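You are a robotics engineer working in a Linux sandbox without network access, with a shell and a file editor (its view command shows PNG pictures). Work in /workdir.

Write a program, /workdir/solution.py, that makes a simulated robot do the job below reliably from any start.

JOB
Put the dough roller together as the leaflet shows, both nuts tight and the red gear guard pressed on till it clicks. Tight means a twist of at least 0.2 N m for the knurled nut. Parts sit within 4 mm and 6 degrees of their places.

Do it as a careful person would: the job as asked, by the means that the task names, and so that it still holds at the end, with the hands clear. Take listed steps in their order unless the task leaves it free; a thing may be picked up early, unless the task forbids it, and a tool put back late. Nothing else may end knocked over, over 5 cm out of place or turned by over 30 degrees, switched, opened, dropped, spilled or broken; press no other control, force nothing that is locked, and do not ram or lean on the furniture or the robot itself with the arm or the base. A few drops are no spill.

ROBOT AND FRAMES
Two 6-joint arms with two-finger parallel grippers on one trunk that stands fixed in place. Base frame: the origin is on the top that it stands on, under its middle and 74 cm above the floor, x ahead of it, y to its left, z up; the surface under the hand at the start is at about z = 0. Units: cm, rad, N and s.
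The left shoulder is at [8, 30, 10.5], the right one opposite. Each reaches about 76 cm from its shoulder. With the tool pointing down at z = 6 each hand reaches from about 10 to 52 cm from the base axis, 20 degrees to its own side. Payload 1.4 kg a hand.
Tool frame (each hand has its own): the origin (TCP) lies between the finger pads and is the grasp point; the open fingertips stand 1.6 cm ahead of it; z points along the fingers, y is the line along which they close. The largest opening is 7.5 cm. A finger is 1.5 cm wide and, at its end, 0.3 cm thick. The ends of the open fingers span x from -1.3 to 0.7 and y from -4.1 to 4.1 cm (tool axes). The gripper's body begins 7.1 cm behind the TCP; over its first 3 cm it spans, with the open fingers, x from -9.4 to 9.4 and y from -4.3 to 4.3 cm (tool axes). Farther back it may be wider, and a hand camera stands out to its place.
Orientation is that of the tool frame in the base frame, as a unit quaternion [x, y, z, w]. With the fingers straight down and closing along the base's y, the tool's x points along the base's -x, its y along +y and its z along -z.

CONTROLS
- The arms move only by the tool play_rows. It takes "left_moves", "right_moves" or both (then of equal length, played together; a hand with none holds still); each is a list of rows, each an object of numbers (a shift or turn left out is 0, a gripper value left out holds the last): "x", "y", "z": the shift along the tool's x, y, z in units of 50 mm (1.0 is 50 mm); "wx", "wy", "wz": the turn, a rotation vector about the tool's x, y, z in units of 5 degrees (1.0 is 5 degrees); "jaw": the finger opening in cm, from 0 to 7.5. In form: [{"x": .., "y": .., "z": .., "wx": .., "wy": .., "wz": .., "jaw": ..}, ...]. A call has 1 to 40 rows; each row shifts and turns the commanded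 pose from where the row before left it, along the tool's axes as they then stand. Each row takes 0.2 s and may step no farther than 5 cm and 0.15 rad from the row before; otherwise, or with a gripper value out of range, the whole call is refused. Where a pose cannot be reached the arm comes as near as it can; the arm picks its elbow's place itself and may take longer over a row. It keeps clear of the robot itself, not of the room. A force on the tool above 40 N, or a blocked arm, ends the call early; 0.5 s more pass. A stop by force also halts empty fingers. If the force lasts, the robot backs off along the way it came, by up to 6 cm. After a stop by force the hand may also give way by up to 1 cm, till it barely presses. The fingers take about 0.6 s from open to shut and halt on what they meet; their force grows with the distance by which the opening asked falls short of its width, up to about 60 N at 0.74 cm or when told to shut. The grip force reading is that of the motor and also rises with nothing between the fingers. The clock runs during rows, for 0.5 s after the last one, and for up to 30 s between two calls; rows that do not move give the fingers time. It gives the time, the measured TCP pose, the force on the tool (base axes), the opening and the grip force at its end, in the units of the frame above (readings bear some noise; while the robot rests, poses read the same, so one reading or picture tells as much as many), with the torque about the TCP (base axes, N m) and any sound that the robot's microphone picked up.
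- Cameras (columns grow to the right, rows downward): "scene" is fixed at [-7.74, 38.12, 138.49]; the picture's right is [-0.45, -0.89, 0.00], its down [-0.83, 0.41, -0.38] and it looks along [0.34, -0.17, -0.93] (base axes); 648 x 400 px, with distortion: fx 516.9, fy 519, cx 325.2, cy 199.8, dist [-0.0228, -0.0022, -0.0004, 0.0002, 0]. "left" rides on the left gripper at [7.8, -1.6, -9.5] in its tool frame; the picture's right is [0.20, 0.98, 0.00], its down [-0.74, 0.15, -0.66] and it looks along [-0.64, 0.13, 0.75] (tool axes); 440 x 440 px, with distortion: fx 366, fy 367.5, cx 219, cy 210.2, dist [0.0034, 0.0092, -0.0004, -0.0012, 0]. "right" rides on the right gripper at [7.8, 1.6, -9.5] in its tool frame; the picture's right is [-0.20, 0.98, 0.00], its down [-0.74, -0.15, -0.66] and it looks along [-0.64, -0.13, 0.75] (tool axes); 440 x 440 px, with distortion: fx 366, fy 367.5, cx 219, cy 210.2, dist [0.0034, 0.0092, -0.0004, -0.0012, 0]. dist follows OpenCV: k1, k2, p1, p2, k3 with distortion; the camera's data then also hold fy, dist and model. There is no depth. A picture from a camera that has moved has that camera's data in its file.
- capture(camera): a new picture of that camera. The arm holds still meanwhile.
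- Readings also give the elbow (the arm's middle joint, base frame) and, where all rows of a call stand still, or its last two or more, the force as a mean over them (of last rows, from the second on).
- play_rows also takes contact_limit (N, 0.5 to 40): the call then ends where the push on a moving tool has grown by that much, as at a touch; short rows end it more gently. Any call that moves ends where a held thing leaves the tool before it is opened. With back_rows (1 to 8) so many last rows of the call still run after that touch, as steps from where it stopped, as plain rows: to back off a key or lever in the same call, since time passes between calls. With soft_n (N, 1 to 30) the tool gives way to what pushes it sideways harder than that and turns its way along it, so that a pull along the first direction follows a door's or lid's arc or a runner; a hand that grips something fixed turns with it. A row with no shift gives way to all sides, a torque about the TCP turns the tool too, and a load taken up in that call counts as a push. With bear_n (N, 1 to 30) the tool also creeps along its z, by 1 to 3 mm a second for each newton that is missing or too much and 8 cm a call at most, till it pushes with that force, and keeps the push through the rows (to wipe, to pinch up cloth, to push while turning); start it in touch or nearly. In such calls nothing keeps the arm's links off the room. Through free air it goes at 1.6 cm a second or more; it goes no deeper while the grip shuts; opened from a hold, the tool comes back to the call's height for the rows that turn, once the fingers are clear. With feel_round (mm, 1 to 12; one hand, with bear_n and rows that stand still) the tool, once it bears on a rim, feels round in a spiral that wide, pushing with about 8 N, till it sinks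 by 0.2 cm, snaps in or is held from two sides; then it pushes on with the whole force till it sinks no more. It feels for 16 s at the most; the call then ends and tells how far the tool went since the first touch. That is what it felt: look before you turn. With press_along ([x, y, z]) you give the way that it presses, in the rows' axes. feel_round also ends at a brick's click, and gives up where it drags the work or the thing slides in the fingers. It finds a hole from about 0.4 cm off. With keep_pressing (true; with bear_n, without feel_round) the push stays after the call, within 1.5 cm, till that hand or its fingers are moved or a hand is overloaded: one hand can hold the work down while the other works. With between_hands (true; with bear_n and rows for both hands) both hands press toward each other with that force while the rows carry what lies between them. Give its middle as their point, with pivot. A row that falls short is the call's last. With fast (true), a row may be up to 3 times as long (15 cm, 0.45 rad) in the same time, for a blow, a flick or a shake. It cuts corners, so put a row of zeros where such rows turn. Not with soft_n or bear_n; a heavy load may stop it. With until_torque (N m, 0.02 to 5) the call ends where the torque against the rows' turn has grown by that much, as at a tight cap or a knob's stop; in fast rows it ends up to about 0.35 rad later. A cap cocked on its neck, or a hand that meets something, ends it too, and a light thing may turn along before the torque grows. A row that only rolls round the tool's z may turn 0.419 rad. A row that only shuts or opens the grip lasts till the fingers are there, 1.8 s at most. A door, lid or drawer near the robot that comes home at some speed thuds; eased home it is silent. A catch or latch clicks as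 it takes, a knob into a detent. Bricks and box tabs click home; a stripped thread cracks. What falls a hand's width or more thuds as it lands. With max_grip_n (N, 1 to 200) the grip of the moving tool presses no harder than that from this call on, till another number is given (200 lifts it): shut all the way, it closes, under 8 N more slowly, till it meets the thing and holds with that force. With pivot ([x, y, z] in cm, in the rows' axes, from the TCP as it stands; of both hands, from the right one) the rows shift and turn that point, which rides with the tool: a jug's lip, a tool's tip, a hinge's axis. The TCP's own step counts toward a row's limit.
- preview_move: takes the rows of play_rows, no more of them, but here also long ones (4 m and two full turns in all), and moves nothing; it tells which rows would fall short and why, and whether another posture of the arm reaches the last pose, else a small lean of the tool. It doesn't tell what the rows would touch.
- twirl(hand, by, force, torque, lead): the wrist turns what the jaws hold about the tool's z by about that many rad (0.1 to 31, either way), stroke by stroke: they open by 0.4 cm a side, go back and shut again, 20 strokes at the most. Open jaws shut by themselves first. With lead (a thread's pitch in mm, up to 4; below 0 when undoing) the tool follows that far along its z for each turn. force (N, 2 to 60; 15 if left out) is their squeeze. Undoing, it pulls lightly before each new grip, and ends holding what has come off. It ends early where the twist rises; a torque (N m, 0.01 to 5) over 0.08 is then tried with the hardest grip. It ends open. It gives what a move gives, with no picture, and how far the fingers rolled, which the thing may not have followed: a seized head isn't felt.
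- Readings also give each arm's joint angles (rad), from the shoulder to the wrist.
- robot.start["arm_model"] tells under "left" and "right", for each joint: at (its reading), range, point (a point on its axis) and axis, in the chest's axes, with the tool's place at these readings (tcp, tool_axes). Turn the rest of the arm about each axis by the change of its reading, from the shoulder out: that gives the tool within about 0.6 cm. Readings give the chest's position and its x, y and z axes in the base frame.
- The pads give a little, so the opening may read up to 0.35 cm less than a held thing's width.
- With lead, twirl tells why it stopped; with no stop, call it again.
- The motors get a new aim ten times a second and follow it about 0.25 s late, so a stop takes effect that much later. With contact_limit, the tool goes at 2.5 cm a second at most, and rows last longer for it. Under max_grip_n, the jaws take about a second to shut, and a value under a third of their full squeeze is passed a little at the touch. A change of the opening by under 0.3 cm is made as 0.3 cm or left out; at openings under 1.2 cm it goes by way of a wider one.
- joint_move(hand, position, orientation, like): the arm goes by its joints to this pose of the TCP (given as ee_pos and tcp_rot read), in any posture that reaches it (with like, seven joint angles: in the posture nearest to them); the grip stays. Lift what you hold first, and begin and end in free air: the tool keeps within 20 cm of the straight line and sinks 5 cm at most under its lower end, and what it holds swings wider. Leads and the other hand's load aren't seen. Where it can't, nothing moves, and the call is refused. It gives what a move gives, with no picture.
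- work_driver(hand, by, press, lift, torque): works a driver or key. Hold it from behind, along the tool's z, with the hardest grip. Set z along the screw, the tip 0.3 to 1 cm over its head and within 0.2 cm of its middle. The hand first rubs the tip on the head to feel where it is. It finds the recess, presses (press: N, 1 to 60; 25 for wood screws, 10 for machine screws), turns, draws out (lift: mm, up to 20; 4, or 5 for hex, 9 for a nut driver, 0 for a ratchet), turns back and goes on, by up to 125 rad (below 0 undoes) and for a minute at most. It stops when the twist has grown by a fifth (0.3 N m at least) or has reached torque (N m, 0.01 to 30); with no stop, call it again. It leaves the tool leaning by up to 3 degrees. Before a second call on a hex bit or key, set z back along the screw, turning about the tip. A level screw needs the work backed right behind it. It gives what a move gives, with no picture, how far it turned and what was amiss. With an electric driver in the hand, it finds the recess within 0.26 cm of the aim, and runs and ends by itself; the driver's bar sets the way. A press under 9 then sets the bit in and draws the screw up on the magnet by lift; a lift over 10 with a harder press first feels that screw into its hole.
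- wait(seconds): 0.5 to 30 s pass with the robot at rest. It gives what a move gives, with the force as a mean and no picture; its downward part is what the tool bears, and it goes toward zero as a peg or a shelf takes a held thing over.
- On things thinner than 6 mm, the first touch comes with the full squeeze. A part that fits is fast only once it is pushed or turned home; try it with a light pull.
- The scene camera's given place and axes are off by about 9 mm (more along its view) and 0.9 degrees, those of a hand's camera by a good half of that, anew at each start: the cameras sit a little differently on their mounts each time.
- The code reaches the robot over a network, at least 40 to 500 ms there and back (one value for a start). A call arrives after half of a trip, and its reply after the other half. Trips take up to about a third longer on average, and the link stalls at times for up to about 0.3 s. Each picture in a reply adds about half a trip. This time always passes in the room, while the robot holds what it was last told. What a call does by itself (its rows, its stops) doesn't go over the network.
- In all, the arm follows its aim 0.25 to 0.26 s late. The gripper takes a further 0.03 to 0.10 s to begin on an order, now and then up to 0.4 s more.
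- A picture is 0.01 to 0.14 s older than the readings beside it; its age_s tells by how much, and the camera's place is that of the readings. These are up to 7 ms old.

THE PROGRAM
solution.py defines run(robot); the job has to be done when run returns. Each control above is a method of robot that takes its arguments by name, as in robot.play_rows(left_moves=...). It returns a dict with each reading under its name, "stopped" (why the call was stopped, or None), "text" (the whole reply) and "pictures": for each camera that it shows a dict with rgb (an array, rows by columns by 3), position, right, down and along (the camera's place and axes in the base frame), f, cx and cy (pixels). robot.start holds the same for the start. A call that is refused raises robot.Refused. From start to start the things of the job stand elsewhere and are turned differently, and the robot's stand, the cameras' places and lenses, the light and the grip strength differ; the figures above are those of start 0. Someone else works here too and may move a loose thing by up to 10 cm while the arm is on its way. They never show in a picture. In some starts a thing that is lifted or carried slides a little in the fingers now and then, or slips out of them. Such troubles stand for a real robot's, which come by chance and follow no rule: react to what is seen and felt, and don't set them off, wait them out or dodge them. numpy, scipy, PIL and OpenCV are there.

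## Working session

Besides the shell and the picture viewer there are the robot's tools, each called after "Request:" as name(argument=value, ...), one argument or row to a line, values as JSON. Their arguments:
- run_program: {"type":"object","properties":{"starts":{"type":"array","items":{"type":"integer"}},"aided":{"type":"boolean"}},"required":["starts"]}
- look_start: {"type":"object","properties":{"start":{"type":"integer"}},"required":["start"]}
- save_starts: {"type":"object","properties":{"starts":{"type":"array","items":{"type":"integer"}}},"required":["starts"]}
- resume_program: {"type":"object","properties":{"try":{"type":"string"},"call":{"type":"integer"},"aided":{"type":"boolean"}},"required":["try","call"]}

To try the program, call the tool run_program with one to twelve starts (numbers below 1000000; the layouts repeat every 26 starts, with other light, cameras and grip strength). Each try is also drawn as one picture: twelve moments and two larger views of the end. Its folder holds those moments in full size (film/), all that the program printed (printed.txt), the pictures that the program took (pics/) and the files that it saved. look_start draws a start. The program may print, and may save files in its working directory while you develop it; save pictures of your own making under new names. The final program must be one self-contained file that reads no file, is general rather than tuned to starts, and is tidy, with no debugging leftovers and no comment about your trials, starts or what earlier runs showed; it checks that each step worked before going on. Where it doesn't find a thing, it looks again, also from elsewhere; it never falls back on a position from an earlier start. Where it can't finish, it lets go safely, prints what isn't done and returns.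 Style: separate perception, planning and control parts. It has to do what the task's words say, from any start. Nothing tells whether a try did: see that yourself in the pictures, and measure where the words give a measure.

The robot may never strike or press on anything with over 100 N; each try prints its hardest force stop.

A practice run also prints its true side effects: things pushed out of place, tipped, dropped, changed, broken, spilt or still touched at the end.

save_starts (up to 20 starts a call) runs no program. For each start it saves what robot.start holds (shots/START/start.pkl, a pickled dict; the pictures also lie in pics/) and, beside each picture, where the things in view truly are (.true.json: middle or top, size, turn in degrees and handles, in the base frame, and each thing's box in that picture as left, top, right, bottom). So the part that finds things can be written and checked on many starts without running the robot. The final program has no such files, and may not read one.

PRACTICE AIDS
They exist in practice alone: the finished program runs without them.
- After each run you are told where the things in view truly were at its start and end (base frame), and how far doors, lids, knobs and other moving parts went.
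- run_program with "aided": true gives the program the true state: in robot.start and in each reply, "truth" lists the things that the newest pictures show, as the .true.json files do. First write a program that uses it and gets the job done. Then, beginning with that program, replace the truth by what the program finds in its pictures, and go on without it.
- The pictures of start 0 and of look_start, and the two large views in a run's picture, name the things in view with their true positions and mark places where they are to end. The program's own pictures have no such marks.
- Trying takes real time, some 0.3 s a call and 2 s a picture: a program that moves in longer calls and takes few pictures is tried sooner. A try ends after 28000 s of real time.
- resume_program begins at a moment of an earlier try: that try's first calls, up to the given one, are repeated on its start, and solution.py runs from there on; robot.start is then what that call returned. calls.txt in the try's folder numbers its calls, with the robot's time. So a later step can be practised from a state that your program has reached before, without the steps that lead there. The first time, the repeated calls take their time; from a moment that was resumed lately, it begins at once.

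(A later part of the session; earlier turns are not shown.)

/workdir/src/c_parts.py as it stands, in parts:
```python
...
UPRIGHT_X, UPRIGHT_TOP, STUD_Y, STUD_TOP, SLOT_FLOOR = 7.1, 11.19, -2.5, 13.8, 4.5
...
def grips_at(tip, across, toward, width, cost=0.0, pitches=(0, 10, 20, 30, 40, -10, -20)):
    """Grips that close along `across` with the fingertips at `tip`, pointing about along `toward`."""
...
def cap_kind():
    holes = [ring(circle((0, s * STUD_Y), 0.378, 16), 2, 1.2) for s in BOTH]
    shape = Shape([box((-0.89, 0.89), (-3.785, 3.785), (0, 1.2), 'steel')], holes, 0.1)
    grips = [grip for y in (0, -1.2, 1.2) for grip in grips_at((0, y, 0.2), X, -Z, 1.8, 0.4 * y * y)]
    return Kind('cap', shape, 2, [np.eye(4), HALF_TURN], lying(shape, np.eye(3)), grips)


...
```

```bash
cd /workdir; cat src/d_edges.py src/e_calibration.py src/h_space.py
```

```text
# ======================================================================================
# Perception: pictures, and fitting a shape's edges to them
# ======================================================================================

class Picture:
    """A camera's picture. `veil` marks the pixels in which the robot itself is in the way."""

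    def __init__(self, shot):
        self.focal = np.array([shot['f'], shot.get('fy', shot['f'])])
        self.centre = np.array([shot['cx'], shot['cy']])
        self.lens = np.array(shot.get('dist', np.zeros(5)), float)
        self.pose = pose(shot['position'], orthonormal(np.c_[shot['right'], shot['down'], shot['along']]))
        self.rgb = np.asarray(shot['rgb'])
        self.size = np.array(self.rgb.shape[1::-1])
        self.smooth = cv2.GaussianBlur(self.rgb.astype(np.float32), (0, 0), 0.8)
        self.slope_x = cv2.Scharr(self.smooth, -1, 1, 0) / 32
        self.slope_y = cv2.Scharr(self.smooth, -1, 0, 1) / 32
        self.grain = 1.5 + 0.03 * self.smooth.mean(-1)
        self.veil = np.zeros(self.rgb.shape[:2], np.uint8)

    def local(self, T):
        return inv(self.pose) @ T

    def pixels(self, points):
        """Where points, given in the camera's axes, show."""
        depth = np.maximum(points[..., 2], 0.5)
        x, y = np.clip(points[..., 0] / depth, -2, 2), np.clip(points[..., 1] / depth, -2, 2)
        k1, k2, p1, p2, k3 = self.lens
        r = x * x + y * y
        gain = 1 + r * (k1 + r * (k2 + r * k3))
        return np.stack([x * gain + 2 * p1 * x * y + p2 * (r + 2 * x * x),
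                         y * gain + p1 * (r + 2 * y * y) + 2 * p2 * x * y], -1) * self.focal + self.centre

    def rays(self, pixels):
        matrix = np.array([[self.focal[0], 0, self.centre[0]], [0, self.focal[1], self.centre[1]], [0, 0, 1]])
        flat = cv2.undistortPoints(np.array(pixels, float).reshape(-1, 1, 2), matrix, self.lens).reshape(-1, 2)
        return np.c_[flat, np.ones(len(flat))]

    def project(self, points):
        return self.pixels(apply(inv(self.pose), points))

    def on_plane(self, pixels, height=0.0):
        rays = self.rays(pixels) @ self.pose[:3, :3].T
        return self.pose[:3, 3] + rays * (height - self.pose[2, 3]) / np.minimum(rays[:, 2:], -0.02)

    def shows(self, pixels, border=3):
        inside = ((pixels >= border) & (pixels <= self.size - 1 - border)).all(-1)
        column, row = np.moveaxis(np.clip(np.round(pixels), 0, self.size - 1).astype(int), -1, 0)
        return inside & (self.veil[row, column] == 0)

    def silhouette(self, solids, T, grow=0):
        """The pixels that solids at the pose T (in the camera's axes) cover."""
        mask = np.zeros_like(self.veil)
        for solid in solids:
            corners = apply(T, solid.corners)
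            if corners[:, 2].max() > 1:
                hull = cv2.convexHull(np.round(self.pixels(corners) * 16).astype(np.int32))
                cv2.fillConvexPoly(mask, hull, 1, shift=4)
        return cv2.dilate(mask, disc(grow)) if grow else mask

    def edge_maps(self):
        """For eight directions, how near each pixel is to an edge across that direction."""
        maps = []
        for a in np.arange(8) * np.pi / 8:
            across = np.linalg.norm(self.slope_x * np.cos(a) + self.slope_y * np.sin(a), axis=-1)
            along = np.linalg.norm(self.slope_y * np.cos(a) - self.slope_x * np.sin(a), axis=-1)
            edge = saturated(np.maximum(0, across - 1.5 * along) / self.grain) * (self.veil == 0)
            maps.append(cv2.GaussianBlur(edge.astype(np.float32), (0, 0), 2.0))
        return maps


def disc(radius):
    return cv2.getStructuringElement(cv2.MORPH_ELLIPSE, (2 * radius + 1, 2 * radius + 1))


def saturated(strength):
    return strength ** 2 / (1 + strength ** 2)


def sampled(image, pixels):
    return cv2.remap(image, pixels[..., 0].astype(np.float32), pixels[..., 1].astype(np.float32),
                     cv2.INTER_LINEAR, borderMode=cv2.BORDER_REPLICATE)


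def firmness(*spreads):
    """The information matrix of a pose that is known to these spreads along and about its own axes."""
    return np.diag(1 / np.array(spreads, float) ** 2)


def carried(information, D):
    """The information about a pose T, as information about the pose T @ D."""
    R, (x, y, z) = D[:3, :3], D[:3, 3]
    A = np.block([[R, np.array([[0, -z, y], [z, 0, -x], [-y, x, 0]]) @ R], [np.zeros((3, 3)), R]])
    return A.T @ information @ A


@dataclass
class Fit:
    pose: np.ndarray
    support: float = 0.0
    count: int = 0
    information: np.ndarray = field(default_factory=lambda: np.zeros((6, 6)))


class EdgeFitter:
    """Finds the pose of a shape, in the camera's axes, at which its edges lie on those of a picture."""

    def __init__(self, picture, shape, screens=(), keep=None):
        self.picture, self.shape, self.screens, self.keep = picture, shape, screens, keep

    def in_view(self, T):
        index = self.shape.seen_from(inv(T)[:3, 3])
        points = apply(T, self.shape.points[index])
        index = index[(points[:, 2] > 2) & self.picture.shows(self.picture.pixels(points))]
        for screen, place in self.screens:
            local = inv(place)
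            index = index[~screen.hides(local[:3, 3], apply(local @ T, self.shape.points[index]), 0.1)]
        return self.keep(self, T, index) if self.keep else index

    def layout(self, T, index):
        """The pixels of the edge points, and the directions across their edges."""
        points = apply(T, self.shape.points[index])
        pixels = self.picture.pixels(points)
        along = unit(self.picture.pixels(points + 0.01 * self.shape.tangents[index] @ T[:3, :3].T) - pixels)
        return pixels, along[:, ::-1] * [-1, 1]

    def offsets(self, pixels, across, blur):
        """For each edge point, how far off the picture's edge lies, and how sure that is."""
        picture, reach = self.picture, max(2.5, 2.5 * blur)
        steps = np.arange(-reach, reach + 0.01, 0.5 if blur < 3 else 1.0)
        probes = pixels[:, None] + steps[None, :, None] * across[:, None]
        gx, gy = sampled(picture.slope_x, probes), sampled(picture.slope_y, probes)
        nx, ny = across[:, None, :1], across[:, None, 1:]
        slope, skew = np.linalg.norm(gx * nx + gy * ny, axis=-1), np.linalg.norm(gy * nx - gx * ny, axis=-1)
        point, k = np.nonzero((slope[:, 1:-1] > slope[:, :-2]) & (slope[:, 1:-1] >= slope[:, 2:]))
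        before, peak, after = slope[point, k], slope[point, k + 1], slope[point, k + 2]
        at = steps[k + 1] + (steps[1] - steps[0]) * (before - after) / np.minimum(2 * (before - 2 * peak + after), -1e-6)
        found = pixels[point] + at[:, None] * across[point]
        weight = saturated(np.maximum(0, peak - 2 * skew[point, k + 1]) / sampled(picture.grain, probes)[point, k + 1])
        weight *= np.exp(-0.5 * (at / blur) ** 2) * picture.shows(found)
        if blur <= 2 and len(point):
            rival = cKDTree(pixels).query(found)[1]
            nearest = np.abs(((found - pixels[rival]) * across[rival]).sum(1))
            weight *= np.exp(-2 * np.maximum(0, np.abs(at) - nearest) ** 2)
        total = np.bincount(point, weight, len(pixels))
        return np.bincount(point, weight * at, len(pixels)) / (total + 1e-9), total / (total + 0.15)

    def jacobian(self, T, index, across):
        points = apply(T, self.shape.points[index])
        scaled = across * self.picture.focal / points[:, 2:]
        shift = np.c_[scaled, -(scaled * points[:, :2]).sum(1) / points[:, 2]] @ T[:3, :3]
        return np.c_[shift, np.cross(self.shape.points[index], shift)]

    def slide(self, T, reach):
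        """T, turned about the camera so that the edges as a whole shift to their best place within reach."""
        index = self.in_view(T)
        if len(index) < 10:
            return T
        pixels, across = self.layout(T, index)
        bins = np.round(np.arctan2(across[:, 1], across[:, 0]) / np.pi * 8).astype(int) % 8
        score = np.zeros((2 * reach + 1, 2 * reach + 1), np.float32)
        padded = [np.pad(edges, reach) for edges in self.picture.edge_maps]
        for (column, row), k in zip(np.round(pixels).astype(int), bins):
            score += padded[k][row:row + 2 * reach + 1, column:column + 2 * reach + 1]
        shift = np.array(np.unravel_index(score.argmax(), score.shape)[::-1]) - reach
        before, after = unit(self.picture.rays([pixels.mean(0), pixels.mean(0) + shift]))
        return pose(R=rot_of(np.cross(before, after))) @ T

    def refine(self, T, expected, trust, blurs=(5, 3, 2, 1.4, 1, 0.8)):
        """Goes from T to the best fit, held toward the expected pose by the information matrix `trust`."""
        fit = Fit(T)
        for blur in blurs:
            index = self.in_view(T)
            if len(index) < 10:
                return Fit(T)
            for _ in range(3):
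                pixels, across = self.layout(T, index)
                offset, sure = self.offsets(pixels, across, blur)
                J = self.jacobian(T, index, across)
                weighted = J * (sure / blur ** 2 / 4)[:, None]
                information = weighted.T @ J
                T = nudged(T, np.linalg.solve(information + trust, weighted.T @ offset + trust @ step_to(T, expected)))
            fit = Fit(T, sure.mean(), len(index), information)
        return fit


def finger_outline(fitter, T, index):
    """Of the fingers' edge points, those on the outline of their front part."""
    pixels, across = fitter.layout(T, index)
    eye, free = inv(T)[:3, 3], np.zeros(len(index), bool)
    for s in (-1, 1):
        free |= fitter.shape.cast(eye, fitter.picture.rays(pixels + s * across) @ T[:3, :3])[1] < 0
    return index[free & (pixels[:, 1] < 345) & (fitter.shape.points[index, 2] > -4.6)]


def find_mount(shots):
    """The camera's true pose on the tool, from the fingers in its pictures: (picture, tool pose, opening)."""
    given = inv(shots[0][1]) @ shots[0][0].pose
    trust = firmness(0.3, 0.3, 0.6, 0.006, 0.006, 0.006)
    total, pull = trust.copy(), np.zeros(6)
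    for picture, _, opening in shots:
        fitter = EdgeFitter(picture, fingers(round(opening, 2)), keep=finger_outline)
        weak = carried(trust, inv(given)) / 4
        fit = fitter.refine(fitter.slide(inv(given), 22), inv(given), weak, (8, 5, 3, 2, 1.4, 1, 0.8))
        if fit.support > 0.6:
            information = carried(fit.information, inv(fit.pose))
            total += information
            pull += (information + trust / 4) @ step_to(given, inv(fit.pose))
    return nudged(given, np.linalg.solve(total, pull))


# ======================================================================================
# Perception: where the hands truly are
# ======================================================================================

class Calibration:
    """Learns each arm's joint offsets and the shift of its foot from its camera's views of the frame."""

    SPREAD = np.r_[np.array([0.6, 0.7, 0.5, 2.0, 1.3, 2.6]) * DEG, 0.45, 0.3, 0.12]
    TOOL_SAG = pose((-0.12, 0.0, -0.15))
    PIVOT = pose((0, 0, 8))
    SLOP = np.diag(np.r_[[0.06] * 3, [0.1 * DEG] * 3] ** 2)

    def __init__(self):
        self.errors = {side: np.zeros(9) for side in SIDES}
        self.frames, self.views = [], []

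    def true_tool(self, side, q, errors=None):
        errors = self.errors[side] if errors is None else errors
        return pose(errors[6:]) @ tool_at(side, q + errors[:6]) @ self.TOOL_SAG

    def posture(self, side, T):
        """The joint readings at which the tool truly has this pose (or these poses)."""
        errors = self.errors[side]
        return posture_for(side, pose(-errors[6:]) @ T @ inv(self.TOOL_SAG)) - errors[:6]

    def count(self, side):
        return sum(view[0] == side for view in self.views)

    @property
    def frame(self):
        return flat_pose(*self.frames[-1])

    def frame_is_near(self, T):
        """Starts a new record of the frame's place, as after it has been moved."""
        self.frames.append(np.array([T[0, 3], T[1, 3], yaw_of(T)]))

    def add(self, side, q, seen, information):
        """Takes in the frame's pose in the tool's axes, as seen at the joint readings q."""
        spread = np.linalg.inv(carried(information, self.PIVOT) + np.eye(6)) + self.SLOP
        weight = np.linalg.cholesky(np.linalg.inv(spread)).T
        self.views.append((side, q, seen @ self.PIVOT, weight, len(self.frames) - 1))
        own = [view for view in self.views if view[0] == side]
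        if len(own) > 40:
            self.views = [view for view in self.views if view is not own[10]]
        self.solve()

    def solve(self):
        sides, postures, seen, weights, record = (np.array(column) for column in zip(*self.views))
        start = np.array(self.frames)

        def misfit(x):
            tools = np.zeros_like(seen)
            for side, errors in zip(SIDES, x[:18].reshape(2, 9) * self.SPREAD):
                tools[sides == side] = self.true_tool(side, postures[sides == side], errors)
            frames = np.array([inv(flat_pose(*frame) @ self.PIVOT) for frame in start + x[18:].reshape(-1, 3)])
            D = frames[record] @ tools @ seen
            steps = np.c_[D[:, :3, 3], Rotation.from_matrix(D[:, :3, :3]).as_rotvec()]
            return np.r_[np.einsum('nij,nj->ni', weights, steps).ravel(), x[:18], 0.1 * x[18:]]

        x = np.r_[np.concatenate([self.errors[side] / self.SPREAD for side in SIDES]), np.zeros(start.size)]
        for loss in ('linear', 'soft_l1'):
            x = least_squares(misfit, x, loss=loss, f_scale=2.5, max_nfev=10).x
        self.errors = dict(zip(SIDES, x[:18].reshape(2, 9) * self.SPREAD))
        self.frames = list(start + x[18:].reshape(-1, 3))


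# ======================================================================================
# Planning: free space and paths
# ======================================================================================

def beam(start, end, half_width):
    """A box around the line between two points."""
    along = unit(np.array(end, float) - start)
    u = unit(np.cross(along, [0.01, 0.02, 1.0]))
    square = half_width * (circle((0, 0), 1.08, 8) @ [u, np.cross(along, u)])
    return Solid(start + square - along * half_width * 0.7, end + square + along * half_width * 0.7, 'arm')


def hand_solids(side, opening):
    """The gripper with its camera, in the tool's axes."""
    y = -1.6 * SIDES[side]
    wide = max(4.3, opening / 2 + 2.7)
    return fingers(round(opening, 1)).solids + [
        box((-9.4, 0.7), (-4.3, 4.3), (-10.1, -6.3), 'hand'), rod((-4.4, 0), 3.4, 2, -20, -10.1, 'hand', sides=8),
        box((6.2, 9.4), (y - 1.6, y + 1.6), (-11.8, -8.2), 'hand'), beam(np.array([-2, 0, -13.5]), np.array([7, y, -11.2]), 1.0)
    ] + [box((-9.2, 0.7), (s * opening / 2, s * wide), (-7.1, -5.5), 'hand') for s in BOTH]


def arm_solids(side, q, opening):
    T, joints = chain(side, q)
    links = [beam(a, b, width) for a, b, width in zip(joints, joints[1:], (4.2, 4.6, 3.6))]
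    return links + [solid.moved(T) for solid in hand_solids(side, opening)]


def foot_solids(side):
    x, y, _ = shoulder(side)
    return [box((x - 4, x + 4), (y - 10.2, y + 10.2), (0, 2), 'arm'), rod((x, y), 5.0, 2, 0, 14, 'arm', sides=12)]


MAST = [rod((0, 0), 5.5, 2, 0, 4, 'arm', sides=12), rod((0, 0), 3.5, 2, 0, 95, 'arm', sides=8)]


def skin(solids, spacing):
    """Points spread over the outside of solids."""
    points = []
    for solid in solids:
        low, high = solid.low, solid.high
        ahead_low, ahead_high = np.roll(low, -1, 0), np.roll(high, -1, 0)
        patches = list(zip(low, ahead_low, high, ahead_high))
        for end in (low, high):
            patches += [(a, b, end.mean(0), end.mean(0)) for a, b in zip(end, np.roll(end, -1, 0))]
        for a, b, c, d in patches:
            u, v = (np.linspace(0, 1, int(np.linalg.norm(e) / spacing * 2) + 2) for e in (b - a, c - a))
            u, v = u[:, None, None], v[None, :, None]
            points.append(((a + u * (b - a)) * (1 - v) + (c + u * (d - c)) * v).reshape(-1, 3))
    points = np.vstack(points)
    points = points[np.min([solid.depth(points) for solid in solids], 0) > -0.05]
    outermost = np.argsort(-np.linalg.norm(points - points.mean(0), axis=1), kind='stable')
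    first = np.unique(np.floor(points[outermost] / spacing), axis=0, return_index=True)[1]
    return np.vstack([points[outermost[first]]] + [solid.corners for solid in solids if not solid.smooth])


@functools.lru_cache(200)
def hand_skin(side, opening, spacing):
    return skin(hand_solids(side, opening), spacing)


@functools.lru_cache(50)
def part_skin(kind, spacing):
    return skin(kind.shape.solids, spacing)


class Space:
    """Obstacles, as groups of solids, and how far points stay from them."""

    FAR = 3.0

    def __init__(self, groups):
        self.groups = []
        for solids in groups:
            bounds = np.array([[solid.corners.min(0), solid.corners.max(0)] for solid in solids]) + [[-self.FAR], [self.FAR]]
            self.groups.append((bounds[:, 0].min(0), bounds[:, 1].max(0), list(zip(solids, bounds))))

    def gaps(self, points):
        """For each cloud of points (the last axis but one), its least distance from an obstacle."""
        flat = points.reshape(-1, 3)
        gap, low, high = np.full(len(flat), self.FAR), flat.min(0), flat.max(0)
        for group_low, group_high, members in self.groups:
            if (group_low < high).all() and (group_high > low).all():
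                near = np.flatnonzero(((flat > group_low) & (flat < group_high)).all(1))
                some = flat[near]
                for solid, (solid_low, solid_high) in members if len(near) else ():
                    inside = ((some > solid_low) & (some < solid_high)).all(1)
                    gap[near[inside]] = np.minimum(gap[near[inside]], solid.depth(some[inside]))
        return gap.reshape(points.shape[:-1]).min(-1)


def placed(points, poses):
    """A cloud of points at each of several poses."""
    poses = np.asarray(poses)
    return points @ np.swapaxes(poses[..., :3, :3], -1, -2) + poses[..., None, :3, 3]
```

```bash
cd /workdir; cat dev/lib.py dev/reach.py dev/base1.py exp/e7.py; cat dev/c5.py
```

```text
"""dev: loads the src modules as one namespace, plus log helpers"""
import glob,pickle,sys,json,time,os
os.environ.setdefault('OMP_NUM_THREADS','1'); os.environ.setdefault('OPENBLAS_NUM_THREADS','1')
import types,linecache
_src=''.join(open(f).read() for f in sorted(glob.glob('/workdir/src/*.py')))
open('/tmp/_all.py','w').write(_src)
exec(compile(_src,'/tmp/_all.py','exec'),globals())
sys.path.insert(0,'/workdir/dev')
from zoom import tile
np.set_printoptions(precision=3,suppress=True,linewidth=200)
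def meas(r,h): return pose(r[h+'_ee_pos'],Rotation.from_quat(r[h+'_tcp_rot']).as_matrix())
def qread(r,h): return np.array(r[h+'_joint angles'])[[0,1,3,4,5,6]]
def loadlog(d):
    L=pickle.load(open(glob.glob(f'/workdir/runs/{d}*/log.pkl')[0],'rb')); out=[]; last=L[0][2]; prev=last
    for k,(n,a,r) in enumerate(L):
        if 'left_ee_pos' in r: prev=last; last=r
        for h,s in (r.get('pictures') or {}).items():
            p=Picture(s); p.hand=h; p.read=last; p.prev=prev; p.truth=r.get('truth'); p.k=k; p.run=d; out.append(p)
    return out
def draw(pic,items,sc=2,boxx=None,every=1,base=None):
    im=cv2.resize((255*((pic.rgb if base is None else base)[...,::-1]/255.)**0.8).astype(np.uint8),None,fx=sc,fy=sc,interpolation=cv2.INTER_CUBIC)
    for it in items:
        sh,T=it[:2]; f=EdgeFitter(pic,sh,it[2] if len(it)>2 else ()); i=f.in_view(T)[::every]
        if not len(i): continue
        uv,n=f.layout(T,i); d,w=f.offsets(uv,n,1.0)
        for (u,v),ww in zip((uv+.5)*sc-.5,w): cv2.circle(im,(int(u*16),int(v*16)),12,(0,255,0) if ww>.4 else (0,0,255),-1,cv2.LINE_AA,4)
    if boxx is not None: x0,y0,x1,y1=[int(max(0,b)*sc) for b in boxx]; im=im[y0:y1,x0:x1]
    return im
def closeup(p,sh,T,size=300,items=None,pad=8):
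    uv=p.pixels(apply(T,sh.corners)); c=(uv.min(0)+uv.max(0))/2; r=min(p.size.min()/2,np.ptp(uv,axis=0).max()/2+pad); c=np.clip(c,r,p.size-r)
    return draw(p,items if items is not None else [(sh,T)],size/(2*r),(c[0]-r,c[1]-r,c[0]+r,c[1]+r))[:size,:size]
def bundle(make,par,free,views,blurs,psig=0.3):
    """views: [pic,T,T0,trust]"""
    p0=dict(par)
    for sig in blurs:
        sh=make(par); dP=np.stack([(make({**par,k:par[k]+1e-4},sh).points-sh.points)/1e-4 for k in free],-1)
        vis=[EdgeFitter(v[0],sh).in_view(v[1]) for v in views]
        for _ in range(2):
            m=len(free); A=np.eye(m)/psig**2; b=np.array([p0[k]-par[k] for k in free])/psig**2; back=[]
            for (p,T,T0,L),i in zip(views,vis):
                f=EdgeFitter(p,sh); uv,n=f.layout(T,i); d,w=f.offsets(uv,n,sig); J=f.jacobian(T,i,n); Jp=np.einsum('nk,nkm->nm',J[:,:3],dP[i]); W=w/sig**2/4
                H=J.T@(J*W[:,None])+L; C=J.T@(Jp*W[:,None]); g=J.T@(W*d)+L@step_to(T,T0); Hi=np.linalg.inv(H)
                A+=Jp.T@(Jp*W[:,None])-C.T@Hi@C; b+=Jp.T@(W*d)-C.T@Hi@g; back.append((Hi,C,g,w.mean()))
            x=np.linalg.solve(A,b)
            for k,v in zip(free,x): par[k]+=v
            for v,(Hi,C,g,_) in zip(views,back): v[1]=nudged(v[1],Hi@(g-C@x))
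            sh=make(par,sh)
    sd=np.sqrt(np.diag(np.linalg.inv(A)))
    print(' '.join(f'{k}={par[k]:.3f}({s:.3f})' for k,s in zip(free,sd))); print('support',np.percentile([b[3] for b in back],[0,25,50,100]).round(2),len(back))
    return par
from lib import *
NAMES={'short bearing':SHORT_BEARING,'tall bearing':TALL_BEARING,'bearing cap':CAP,'plain roll':PLAIN_ROLL,'handwheel roll':WHEEL_ROLL,'feed plate':PLATE,'knurled nut':NUT,'gear guard':GUARD,'roller frame':FRAME,'roll rest':ROLL_REST,'plate rest':PLATE_REST,'rolling pin':ROLLING_PIN}
def thing_of(t):
    k=NAMES[t['name']]; T=flat_pose(*t['centre'][:2],t['yaw']*DEG,t['centre'][2])
    off={FRAME:(-1.25,0,-6.9),PLAIN_ROLL:(-.85,0,0),WHEEL_ROLL:(1.4,0,0)}.get(k,(0,0,-t['size'][2]/2))
    return Thing(k,T@pose(off))
def layout(s):
    out=[]
    for u in (s,s+26):
        for f in glob.glob(f'/workdir/shots/{u}/pics/*.true.json'):
            for t in json.load(open(f))['things']:
                if t['name'] in NAMES and not any(o['name']==t['name'] and o['centre']==t['centre'] for o in out): out.append(t)
    return [thing_of(t) for t in out]
if __name__=='__main__':
  # seat feasibility in the frame's own axes (collision only)
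  done=[Thing(FRAME,np.eye(4))]; OK={}
  for group in leaflet_steps():
    for st in group:
        sp=Space([[s.moved(t.pose) for s in t.kind.shape.solids] for t in done]+[[s.moved(o.seat) for s in o.kind.shape.solids] for o in group if o is not st])
        G=[(g,tw) for g in st.kind.grips for tw in st.kind.twins]; T=np.array([st.seat@tw@g.pose for g,tw in G])
        gap=np.array([sp.gaps(placed(hand_skin('left',round(g.width+.8,1),.7),t)) for (g,_),t in zip(G,T)])
        OK[st]=(G,T,gap); print(st.kind.name,len(G),(gap>.1).sum(),min(g.cost for (g,_),x in zip(G,gap) if x>.1))
    done+=[Thing(s.kind,s.seat) for s in group]
  for s in range(26):
    th=layout(s); F=[t for t in th if t.kind is FRAME][0].pose; line=f'{s:2d} ({F[0,3]:3.0f},{F[1,3]:3.0f},{yaw_of(F)/DEG:4.0f}) '
    for st,(G,T,gap) in OK.items():
        cost=np.array([g.cost for g,_ in G]); best={}; direct=99
        for h in SIDES:
            W=F@T; ok=gap>.1
            for w in st.way+[0*UP]: W2=W.copy(); W2[:,:3,3]+=F[:3,:3]@w; ok&=leeway(posture_for(h,W2))>.04
            best[h]=cost[ok].min() if ok.any() else 99
            for t in th:
                if t.kind is st.kind and ok.any():
                    P=np.array([t.pose@tw@g.pose for g,tw in G]); P2=P.copy(); P2[:,2,3]+=2; ok2=(leeway(posture_for(h,P))>.04)&(leeway(posture_for(h,P2))>.04)
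                    n=len(st.kind.twins); both=ok.reshape(-1,n).any(1)&ok2.reshape(-1,n).any(1)
                    if both.any(): direct=min(direct,cost[::n][both].min())
        h=min(best,key=best.get); line+=f'{h[0].upper()}{best[h]:.1f}/{direct:.1f} '.replace('99.0','--').rjust(10)
    print(line)
import numpy as np, pickle, time, os, sys
from scipy.spatial.transform import Rotation as Rot
np.set_printoptions(precision=2,suppress=True,linewidth=200)
LOG=[]
def T_of(p,R):
    T=np.eye(4); T[:3,:3]=R; T[:3,3]=p; return T
def meas(r,h): return T_of(r[h+'_ee_pos'],Rot.from_quat(r[h+'_tcp_rot']).as_matrix())
def Rx(a): c,s=np.cos(a),np.sin(a); return np.array([[1,0,0],[0,c,-s],[0,s,c]])
def Ry(a): c,s=np.cos(a),np.sin(a); return np.array([[c,0,s],[0,1,0],[-s,0,c]])
def Rz(a): c,s=np.cos(a),np.sin(a); return np.array([[c,-s,0],[s,c,0],[0,0,1]])
DOWN=np.diag([-1.,1,-1])
def down(yaw=0,pitch=0,roll=0):
    return Rz(np.radians(yaw))@DOWN@Ry(-np.radians(pitch))@Rx(np.radians(roll))
LIM=np.array([[-2.58309, 3.01942], [-1.53589, 2.05949], [0.03491, 3.05433], [-1.53589, 1.53589], [0.03491, 3.10669], [-2.05949, 2.05949]])
SG={'left':-1,'right':1}
def fk(h,q,all=False):
    s=SG[h]; R=Rz(s*q[0]); p=np.array([6,-30*s,10.495])+R@[2,0,0]; P=[p]
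    R=R@Ry(q[1]); p=p+R@[0,0,26.4]; P.append(p)
    R=R@Ry(q[2]-np.pi/2); p=p+R@[24.5,0,6]; P.append(p)
    R=R@Ry(q[3]-np.pi/2); p=p+R@[0,0,-7.4]; P.append(p)
    R=R@Rx(-s*(q[4]-np.pi/2))@Rz(-s*q[5]); p=p+R@[-4.4,0,-16.63]
    T=T_of(p,R@DOWN)
    return (T,P) if all else T
def ik(h,T):
    s=SG[h]; R=T[:3,:3]@DOWN; w=T[:3,3]-R@[-4.4,0,-16.63]-[6,-30*s,10.495]
    ph=np.arctan2(w[1],w[0]); R1=Rz(-ph)@R
    b=-np.arcsin(np.clip(R1[1,2],-1,1)); a=np.arctan2(R1[0,2],R1[2,2]); c=np.arctan2(R1[1,0],R1[1,1])
    x=np.hypot(w[0],w[1])-2+7.4*np.sin(a); z=w[2]+7.4*np.cos(a)
    L1=26.4; L2=np.hypot(24.5,6); d2=x*x+z*z
    ce=(d2-L1*L1-L2*L2)/(2*L1*L2)
    if abs(ce)>1: return None
    e=np.arccos(ce); q2=np.arctan2(x,z)-np.arctan2(L2*np.sin(e),L1+L2*ce); q3=e+np.arctan2(6,24.5)
    return np.array([s*ph,q2,q3,a+np.pi-q2-q3,np.pi/2-s*b,-s*c])
def margin(q): return -9 if q is None else np.minimum(q-LIM[:,0],LIM[:,1]-q).min()
def joints(r,h): return np.array(r[h+'_joint angles'])[[0,1,3,4,5,6]]
def row(A,B):
    s=A[:3,:3].T@(B[:3,3]-A[:3,3])/5; w=np.degrees(Rot.from_matrix(A[:3,:3].T@B[:3,:3]).as_rotvec())/5
    return dict(zip(('x','y','z','wx','wy','wz'),map(float,np.r_[s,w])))
def lerp(A,B,t):
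    rv=Rot.from_matrix(A[:3,:3].T@B[:3,:3]).as_rotvec()
    return T_of(A[:3,3]+t*(B[:3,3]-A[:3,3]),A[:3,:3]@Rot.from_rotvec(rv*t).as_matrix())
def gap(A,B): return np.linalg.norm(A[:3,3]-B[:3,3]),Rot.from_matrix(A[:3,:3].T@B[:3,:3]).magnitude()
def camT(p):
    U,_,V=np.linalg.svd(np.c_[p['right'],p['down'],p['along']]); return T_of(p['position'],U@V)
def look(h,mount,target,dist,az,el,roll=0,off=(0,0)):
    az,el=np.radians([az,el]); z=np.array([np.cos(az)*np.cos(el),np.sin(az)*np.cos(el),-np.sin(el)])
    x=np.array([-np.sin(az),np.cos(az),0]); R=np.c_[x,np.cross(z,x),z]
    p=np.array(target)-dist*z
    R=R@Rx(np.radians(-off[1]))@Ry(np.radians(off[0]))@Rz(np.radians(roll))
    return T_of(p,R)@np.linalg.inv(mount)
class B:
    def __init__(s,robot):
        s.r=robot; s.last=robot.start; s.cmd={h:meas(robot.start,h) for h in('left','right')}
        s.mount={h:np.linalg.inv(meas(robot.start,h))@camT(robot.start['pictures'][h]) for h in s.cmd} if robot.start['pictures'] else None
        LOG.append(('start',{},robot.start))
    def call(s,name,**k):
        r=getattr(s.r,name)(**k)
        LOG.append((name,k,r))
        if 'left_ee_pos' in r: s.last=r
        return r
    def path(s,h,Ts,jaw=None,quiet=False,**k):
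        A=s.cmd[h]; rows=[]
        for T in Ts: rows.append(row(A,T)); A=T
        if jaw is not None: rows[0]['jaw']=jaw
        for i in range(0,len(rows),40): r=s.call('play_rows',**{h+'_moves':rows[i:i+40]},**k)
        s.cmd[h]=A; M=meas(r,h)
        if not quiet: print('go',h,A[:3,3],'err',M[:3,3]-A[:3,3],np.degrees(Rot.from_matrix(M[:3,:3]@A[:3,:3].T).as_rotvec()),'dq',np.degrees(joints(r,h)-ik(h,A)),r['stopped'],r[h+'_contact_force'],'t',r['time'],[v for a,v in r.items() if not a.startswith(('left_','right_','chest','truth','pict','text','time','stopped')) and 'allow' not in a])
        return r
    def line(s,h,T,step=4,**k):
        d,a=gap(s.cmd[h],T); n=max(1,int(np.ceil(max(d/step,a/0.13))))
        return s.path(h,[lerp(s.cmd[h],T,(i+1)/n) for i in range(n)],**k)
    def goj(s,h,T,**k):
        q0=ik(h,s.cmd[h]); q1=ik(h,T)
        if margin(q1)<0.03: print('unreachable',T[:3,3],q1); return None
        n=1
        while True:
            Ts=[fk(h,q0+(q1-q0)*i/n) for i in range(n+1)]
            g=np.array([gap(a,b) for a,b in zip(Ts,Ts[1:])]).max(0)
            if g[0]<4 and g[1]<0.13: break
            n+=1
        return s.path(h,Ts[1:],**k)
    def cap(s,c): return s.call('capture',camera=c)
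def dump():
    pickle.dump(LOG,open('log.pkl','wb'))
GP=np.array([[0,4,1.6],[0,-4,1.6],[0,0,1.6],[-9,4.5,-7],[-9,-4.5,-7],[9.4,4.3,-7],[9.4,-4.3,-7],[-3,5,-3],[-3,-5,-3],[-4.4,0,-17]])
def obst_h(P,things,pad=2.5):
    H=np.zeros(len(P))
    for t in things:
        d=(P[:,:2]-t['centre'][:2])@Rz(np.radians(t['yaw']))[:2,:2]
        m=(np.abs(d)<np.array(t['size'][:2])/2+pad).all(1); H[m]=np.maximum(H[m],t['foot_top_z'][1])
    return H
def clear(T,things,dz=2.5):
    P=GP@T[:3,:3].T+T[:3,3]
    return (P[:,2]>obst_h(P,things)+dz).all() and P[:,0].max()<68 and (np.hypot(P[:,0],P[:,1])>12).all()
def views(b,h,tgt,things,azs,els,ds,off=(0,14),qref=None):
    out=[]
    for az in azs:
        for el in els:
            best=None
            for d in ds:
                for roll in sorted(range(-180,180,10),key=abs):
                    az_,el_=np.radians([az,el]); z=np.array([np.cos(az_)*np.cos(el_),np.sin(az_)*np.cos(el_),-np.sin(el_)])
                    x=np.array([-np.sin(az_),np.cos(az_),0]); R=np.c_[x,np.cross(z,x),z]@Rz(np.radians(roll))@Rx(np.radians(-off[1]))
                    T=T_of(np.array(tgt)-d*z,R)@np.linalg.inv(b.mount[h])
                    q=ik(h,T)
                    if margin(q)>0.06 and T[2,2]<-0.3 and clear(T,things): best=(az,el,d,roll,T); break
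                if best: break
            if best: out.append(best)
    return out
def safe_go(b,h,T,things,**k):
    def free(q0,q1): return all(clear(fk(h,q0+(q1-q0)*t),things,1.8) for t in np.linspace(0,1,25))
    q0=ik(h,b.cmd[h]); q1=ik(h,T)
    if free(q0,q1): return b.goj(h,T,quiet=True,**k)
    rng=np.random.default_rng(0)
    for i in range(2000):
        q=np.clip((q0+q1)/2+rng.normal(size=6)*(0.1+i/2000),LIM[:,0]+.06,LIM[:,1]-.06)
        if fk(h,q)[2,2]<0 and np.abs(ik(h,fk(h,q))-q).max()<1e-3 and free(q0,q) and free(q,q1):
            b.goj(h,fk(h,q),quiet=True); return b.goj(h,T,quiet=True,**k)
    print('no path'); return None
def run(robot):
    b=B(robot); th=robot.start['truth']; rng=np.random.default_rng(1)
    def polar(h,a,r,z,p): return T_of([6+r*np.cos(np.radians(a)),-30*SG[h]+r*np.sin(np.radians(a)),z],down(a,p))
    def ok(r): 
        if r is not None and any('reach' in k or 'short' in k for k in r): raise StopIteration
    try:
        for h in ('left','right'):
            T=b.cmd[h]; a=np.degrees(np.arctan2(T[1,3]+30*SG[h],T[0,3]-6)); b.goj(h,polar(h,a,32,24,28),quiet=True)
        for a in (35,-25,70):
            for h in ('left','right'): b.goj(h,polar(h,-a*SG[h],22,24,25),quiet=True)
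            seen=b.cap('scene')['truth']
            for t in seen:
                if not any(u['name']==t['name'] and u['centre']==t['centre'] for u in th): th=th+[t]
        F=[t for t in th if t['name']=='roller frame'][0]
        for h in ('left','right'):
          try:
            Ts=[]
            def sees(T,c,rows,dmax):
                P=np.linalg.inv(T@b.mount[h])@np.r_[c,1]; u,v=P[:2]/P[2]*366+[219,210]
                return 8<P[2]<dmax and 150<u<290 and rows[0]<v<rows[1]
            for i in range(60000):
                a=rng.uniform(-110,110); T=polar(h,a,rng.uniform(14,50),rng.uniform(9,30),0); T[:3,:3]=down(a+rng.uniform(-30,30),rng.uniform(-5,40))@Rz(rng.uniform(-1.9,1.9))
                if sees(T,F['centre'],(60,200),30 if i<30000 else 50) and T[0,3]>14 and margin(ik(h,T))>0.08 and clear(T,th) and abs(T[1,3]-30*SG[h])>22 and np.hypot(*fk(h,ik(h,T),True)[1][3][:2])>22: Ts.append(T)
                if len(Ts)==9: break
            for t in th:
                if t['name'] in('roller frame','rolling pin','leaflet','roll rest','plate rest','handwheel roll') or t['centre'][1]*SG[h]>0: continue
                for i in range(300):
                    a=np.degrees(np.arctan2(t['centre'][1]+30*SG[h],t['centre'][0]-6)); R=down(a,rng.uniform(0,10+i/8))@Rz(rng.uniform(-1.5,1.5))
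                    T=T_of(np.r_[t['centre'][:2],t['foot_top_z'][1]]-R@[-2,0,rng.uniform(5,8)],R)
                    if margin(ik(h,T))>0.08 and clear(T,th,1.5) and np.hypot(*fk(h,ik(h,T),True)[1][3][:2])>22 and np.hypot(T[0,3]-6,T[1,3]+30*SG[h])>20: Ts.append(T); break
            while Ts:
                q=ik(h,b.cmd[h]); T=Ts.pop(int(np.argmin([np.abs(ik(h,T)-q).max() for T in Ts])))
                r=safe_go(b,h,T,th)
                if r is None: continue
                if r['stopped'] or gap(meas(r,h),T)[0]>1.5: print('lost',r['stopped'],r['text'][-200:]); b.cmd[h]=meas(r,h); continue
                b.cap(h)
            safe_go(b,h,polar(h,-70*SG[h],22,24,25),th)
          except StopIteration: pass
    finally: dump()
from c1 import *
import importlib
D=pickle.load(open('/tmp/cal.pkl','rb')); V={}
for run in RUNS:
    P,M=prep(run); C=Calibration(); O=[o for o in D if o['run']==run]; C.frame_is_near(O[0]['F']); E=[]; t0=time.time()
    for o in O:
        q=posture_for(o['h'],o['tool']); E.append(distance(C.true_tool(o['h'],q)@o['mount']@o['fit']['pose']@C.PIVOT,C.frame@C.PIVOT))
        C.add(o['h'],q,o['mount']@o['fit']['pose'],o['fit']['information'])
    G=O[0]['F']@inv(C.frame); print(run,np.array(E)[:,0].round(2),step_to(C.frame,O[0]['F']).round(2)[[0,1,5]],round(time.time()-t0,1))
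    for p in P:
        if p.hand=='scene': continue
        p.pose=G@C.true_tool(p.hand,posture_for(p.hand,meas(p.read,p.hand)))@p.mount
        for t in p.truth:
            c=apply(inv(p.pose),t['centre']); uv=p.pixels(c)
            if c[2]<(24 if 'roll' not in t['name'] else 32) and p.shows(uv,40): V.setdefault(t['name'],[]).append((dict(rgb=p.rgb,f=p.focal[0],fy=p.focal[1],cx=p.centre[0],cy=p.centre[1],dist=p.lens,position=p.pose[:3,3],right=p.pose[:3,0],down=p.pose[:3,1],along=p.pose[:3,2]),p.veil,t,run,p.k))
print({k:len(v) for k,v in V.items()}); pickle.dump(V,open('/tmp/partviews.pkl','wb'))
```

View /workdir/start0/pics/000_scene.png

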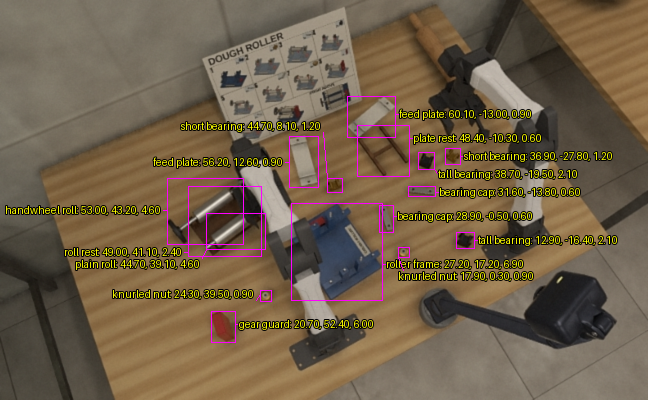

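```bash
cd /workdir; ls pics runs runs/006*/pics | head -120; ls shots/0 shots/0/pics; cat shots/0/pics/*scene*.true.json | head -c 3500
```

```text
pics:

runs:
003_start0
004_start0
005_start0
006_start0
007_start0
008_start21
009_start3
010_start0
010_start2
010_start5
011_start28
011_start33
011_start35
011_start38
011_start42
011_start49
011_start50
011_start57

runs/006_start0/pics:
000_left.json
000_left.png
000_right.json
000_right.png
000_scene.json
000_scene.png
004_right.json
004_right.png
007_right.json
007_right.png
010_right.json
010_right.png
014_right.json
014_right.png
018_right.json
018_right.png
022_right.json
022_right.png
026_right.json
026_right.png
030_right.json
030_right.png
033_right.json
033_right.png
037_right.json
037_right.png
040_right.json
040_right.png
043_scene.json
043_scene.png
shots/0:
pics
start.pkl

shots/0/pics:
000_left.json
000_left.png
000_left.true.json
000_right.json
000_right.png
000_right.true.json
000_scene.json
000_scene.png
000_scene.true.json
{"time_s": 0.0, "things": [{"name": "roller frame", "centre": [27.2, 17.2, 6.9], "size": [22.5, 17.6, 13.8], "yaw": 6.0, "tilt": 0, "foot_top_z": [0.0, 13.8], "box": [291, 203, 382, 300]}, {"name": "short bearing", "centre": [44.7, 8.1, 1.2], "size": [2.4, 3.6, 2.4], "yaw": 172.0, "tilt": 0, "foot_top_z": [0.0, 2.4], "box": [327, 178, 342, 192]}, {"name": "tall bearing", "centre": [12.9, -16.4, 2.1], "size": [2.4, 3.6, 4.2], "yaw": 131.0, "tilt": 0, "foot_top_z": [0.0, 4.2], "box": [456, 232, 474, 248]}, {"name": "bearing cap", "centre": [31.6, -13.8, 0.6], "size": [1.8, 7.6, 1.2], "yaw": 146.0, "tilt": 0, "foot_top_z": [0.0, 1.2], "box": [408, 186, 435, 196]}, {"name": "short bearing", "centre": [36.9, -27.8, 1.2], "size": [2.4, 3.6, 2.4], "yaw": 112.0, "tilt": 0, "foot_top_z": [0.0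, 2.4], "box": [445, 148, 460, 164]}, {"name": "tall bearing", "centre": [38.7, -19.5, 2.1], "size": [2.4, 3.6, 4.2], "yaw": 130.0, "tilt": 0, "foot_top_z": [0.0, 4.2], "box": [418, 152, 434, 169]}, {"name": "bearing cap", "centre": [28.9, -0.5, 0.6], "size": [1.8, 7.6, 1.2], "yaw": 78.0, "tilt": 0, "foot_top_z": [0.0, 1.2], "box": [379, 205, 393, 232]}, {"name": "plain roll", "centre": [44.7, 39.1, 4.6], "size": [19.1, 4.1, 4.1], "yaw": -78.0, "tilt": 11, "foot_top_z": [2.2, 7.0], "box": [206, 213, 265, 249]}, {"name": "handwheel roll", "centre": [53.0, 43.2, 4.6], "size": [23.6, 8.0, 8.0], "yaw": -78.0, "tilt": 11, "foot_top_z": [-0.1, 9.3], "box": [167, 178, 243, 244]}, {"name": "feed plate", "centre": [60.1, -13.0, 0.9], "size": [16.0, 5.0, 1.8], "yaw": -74.0, "tilt": 0, "foot_top_z": [0.0, 1.8], "box": [347, 96, 395, 137]}, {"name": "feed plate", "centre": [56.2, 12.6, 0.9], "size": [16.0, 5.0, 1.8], "yaw": 168.0, "tilt": 0, "foot_top_z": [0.0, 1.8], "box": [289, 136, 318, 187]}, {"name": "knurled nut", "centre": [17.9, 0.3, 0.9], "size": [2.7, 2.7, 1.7], "yaw": -168.0, "tilt": 0, "foot_top_z": [0.0, 1.7], "box": [398, 247, 409, 257]}, {"name": "knurled nut", "centre": [24.3, 39.5, 0.9], "size": [2.7, 2.7, 1.7], "yaw": -46.0, "tilt": 0, "foot_top_z": [0.0, 1.7], "box": [260, 290, 271, 301]}, {"name": "gear guard", "centre": [20.7, 52.4, 6.0], "size": [2.5, 5.6, 11.9], "yaw": -96.0, "tilt": 0, "foot_top_z": [0.0, 11.9], "box": [211, 311, 235, 342]}, {"name": "roll rest", "centre": [49.0, 41.1, 2.4], "size": [17.0, 12.0, 4.8], "yaw": -78.0, "tilt": 0, "foot_top_z": [0.0, 4.8], "box": [188, 186, 261, 256]}, {"name": "plate rest", "centre": [48.4, -10.3, 0.6], "size": [9.0, 14.4, 1.2], "yaw": -85.0, "tilt": 0, "foot_top_z": [0.0, 1.2], "box": [357, 125, 409, 176]}]}
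```

```bash
cd /workdir; python - <<'E'
import re
s=open('src/c_parts.py').read()
s=s.replace("grips = [grip for y in (0, -1.2, 1.2) for grip in grips_at((0, y, 0.2), X, -Z, 1.8, 0.4 * y * y)]","grips = [grip for y, cost in ((STUD_Y, 0), (-STUD_Y, 0.5)) for grip in grips_at((0, y, 0.2), X, -Z, 1.8, cost)]")
open('src/c_parts.py','w').write(s)
s=open('dev/reach.py').read()
s=s.replace("round(g.width+.8,1),.7)","round(g.width+.8,1),.3)")
open('dev/reach.py','w').write(s)
E
cd dev; time python reach.py
```

```text
short bearing 84 48 0.0
short bearing 84 48 0.0
plain roll 490 164 0.25
tall bearing 28 28 0.0
tall bearing 28 28 0.0
handwheel roll 490 280 0.0
cap 56 48 0.0
cap 56 48 0.0
nut 126 126 0.0
nut 126 126 0.0
guard 42 24 0.0
plate 252 104 0.0
plate 252 140 0.0
 0 ( 26, 17,   6)  L1.0/1.0  L0.0/0.0  L0.2/0.2  L0.0/0.2  L0.0/0.2  L0.0/0.0  L0.0/0.0  L0.0/0.0  L0.0/0.0  L0.0/0.0   L0.2/--  L0.0/0.0  L0.0/0.0 
 1 ( 36, 25,-148)  L0.0/0.0  L0.0/0.0  L0.2/0.2  L0.2/0.2  L0.0/0.0  L0.0/0.0  L0.0/0.0  L0.0/0.0  L0.2/0.2  L0.0/0.0  L0.0/0.8  L0.0/0.0  L0.0/0.0 
 2 ( 27,  8,  94)  L0.6/1.0  L1.0/1.0  L0.2/0.2  L0.2/0.2  L0.0/0.0  L0.0/0.0  L0.0/0.0  L0.0/0.0  L0.2/0.2  L0.0/0.0   L0.0/--  L0.0/0.2  L0.0/0.0 
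 3 ( 29, 39, -89)  L0.0/0.0  L0.0/0.0  L0.2/0.2  L0.0/0.0  L0.0/0.0  L0.0/0.0  L0.0/0.0  L0.0/0.0  L0.0/0.0  L0.0/0.0   L0.0/--  L0.8/0.8  L0.0/0.0 
 4 ( 24, 40,   6)  L0.0/0.0  L0.0/0.0   L0.2/--  L0.0/0.0  L0.0/0.0   L0.0/--  L0.2/0.2  L0.0/0.0  L0.2/2.2  L0.0/2.2  L0.0/0.0  L0.0/0.0  L0.0/0.0 
 5 ( 56, 16,  92)  L3.2/3.2  L2.0/2.0  L0.2/0.2  L4.0/4.0  L2.2/4.0  L0.0/0.0  L2.2/2.2  L1.0/1.0  L4.0/4.0  L2.2/2.2    L--/--    L--/--  L0.7/4.6 
 6 ( 32, 24,  -2)  L0.0/0.0  L0.0/0.0   L0.2/--  L0.0/0.0  L0.0/0.0  L0.0/0.0  L0.0/4.0   L0.0/--  L0.0/0.0  L0.0/0.0  L0.2/0.2  L0.0/0.0  L0.0/0.0 
 7 ( 29,-17,  10)  R0.0/0.0  R0.0/0.0  L0.2/0.2  R0.0/0.0  R0.0/0.0  L0.0/0.0  R0.0/0.0  R0.0/0.0  R0.0/0.0  R0.0/0.0  R0.2/0.2  R0.0/0.0  R0.0/0.0 
 8 ( 18,  5,   5)  R0.0/0.0  R0.2/0.2  L0.2/0.2  L0.0/0.2  L0.0/0.2  L0.0/0.0  L0.0/0.2  L0.0/0.2  L0.0/0.0  L0.0/0.0   L0.0/--  L0.0/0.8  R0.2/0.2 
 9 ( 23,-20,  95)  R1.0/1.0  R1.0/1.0  R0.2/0.4  R0.0/0.0  R0.0/0.0  R0.0/0.0  R0.0/0.0  R0.0/0.0  R0.0/0.0  R0.0/0.0   R0.0/--  R0.0/0.0  R0.0/0.0 
10 ( 35, 13, -79)  L0.0/3.2  L0.2/3.2  L0.2/0.2  L0.0/0.0  L0.2/0.2  L0.0/0.0  L0.0/1.0  L0.2/1.0  L0.0/0.0  L0.2/0.2   L0.8/--  L0.4/1.4  L0.0/5.3 
11 ( 26, 36, 175)  L0.0/0.0  L0.6/0.6  L0.2/0.2  L0.0/0.0  L0.0/0.0  L0.0/0.0  L0.0/0.0  L0.2/0.2  L0.0/0.0  L0.2/0.2    L--/--  L0.0/0.0  L0.0/0.0 
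12 ( 36, 14,-164)  L0.2/0.2  L0.0/0.0  L0.2/0.2  L0.2/0.2  L0.0/0.0  L0.0/0.0  L0.2/0.2  L0.0/0.0  L0.2/0.2  L0.0/0.0  L0.0/0.8  L0.0/1.4  L0.0/0.7 
13 ( 34, 35, -90)  L0.0/0.0  L0.0/0.0  L0.2/0.2  L0.0/0.0  L0.0/0.0  L0.0/0.0  L0.0/0.0  L0.0/0.0  L0.0/0.0  L0.0/0.0  L0.0/0.0  L0.8/0.8  L0.0/0.0 
14 ( 26, -5, 118)  R1.0/1.0  L0.0/1.0  L0.2/0.2  R0.0/0.0  L0.0/0.2  R0.0/0.2  R0.0/0.0  L0.0/0.2  R0.0/0.0  L0.0/0.0   R0.2/--  L0.0/0.0  L0.0/0.6 
15 ( 36, 29, -91)  L0.0/0.0  L0.0/0.0  L0.2/0.2  L0.0/0.0  L0.0/0.0  L0.0/0.0  L0.0/0.0  L0.0/0.0  L0.0/0.0  L0.0/0.0   L0.0/--  L0.8/1.4  L0.0/1.0 
16 ( 29, 11, -87)  L0.0/0.0  L0.0/0.0  L0.2/0.2  L0.0/0.0  L0.2/0.2  L0.0/0.0  L0.0/0.0  L0.2/0.2  L0.0/0.0  L0.0/0.0  L0.2/0.2  L0.0/0.0  L0.0/0.2 
17 ( 33, 35, -92)  L0.0/0.0  L0.0/0.0  L0.2/0.2  L0.0/0.0  L0.0/0.0  L0.0/0.0  L0.0/0.0  L0.0/0.0  L0.0/0.0  L0.0/0.0  L0.0/0.0  L0.8/0.8  L0.0/0.0 
18 ( 29,-20, -90)  R0.0/0.0  R0.0/0.0  R0.2/0.2  R0.0/0.0  R0.0/0.0  R0.0/0.0  R0.0/0.0  R0.0/0.0  R0.0/0.0  R0.0/0.0  R0.0/0.2  L0.6/0.8  R0.0/0.0 
19 ( 45, 24,  85)  L1.0/1.0  L1.0/1.0  L0.2/1.4  L0.2/0.2  L0.2/0.2  L0.0/2.6  L0.2/0.2  L0.2/0.2   L0.6/--   L0.6/--  L0.8/1.0  L0.2/0.2  L0.6/0.6 
20 ( 19,-12,  10)  R0.0/0.0  R0.0/0.0  L0.2/0.2  R0.0/0.0  R0.0/0.0  L0.0/0.0  R0.0/0.0  R0.0/0.0  R0.2/0.2  R0.0/0.0   R0.0/--  R0.0/0.0  R0.0/0.0 
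21 ( 28,  6, -33)  L0.0/0.2  L0.0/0.2  L0.2/0.2  L0.0/1.0  L0.6/1.0  L0.0/0.0  L0.0/0.2  R0.2/0.2  L0.0/0.0  L0.2/0.2  L1.0/1.0  L0.0/0.8  L0.0/1.0 
22 ( 37, 20, -90)  L0.0/0.0  L0.0/0.0  L0.2/0.2  L0.0/0.0  L0.2/0.2  L0.0/0.0  L0.0/0.0  L0.2/0.2  L0.0/0.0  L0.0/0.0  L0.2/0.2  L0.8/1.4  L0.0/1.0 
23 ( 53,-20, 101)  R1.0/1.0  R1.0/1.0  R0.2/0.2  R1.0/1.0  R1.0/1.0  R0.0/0.0  R1.0/1.0  R1.0/1.0  R2.2/2.2  R2.2/2.2    L--/--    L--/--  R0.6/0.6 
24 ( 22,  5,  59)  R0.0/0.0   L1.0/--  L0.2/0.2  R0.0/0.0   L0.0/--  L0.0/0.0  R0.0/0.0  L0.0/0.0  R0.0/0.2  L0.0/0.0   L0.0/--  L0.0/0.0  R0.0/0.0 
25 ( 19, 12, 179)  L0.0/0.0  L0.0/0.0  L0.2/0.2  L0.0/1.0  L0.0/1.0  L0.0/0.0  L0.0/0.0  L0.0/0.0  L0.0/0.0  L0.0/0.0   L0.0/--  L0.0/0.0  L0.0/0.0 
real	0m22.613s
user	0m21.762s
sys	0m0.365s
```

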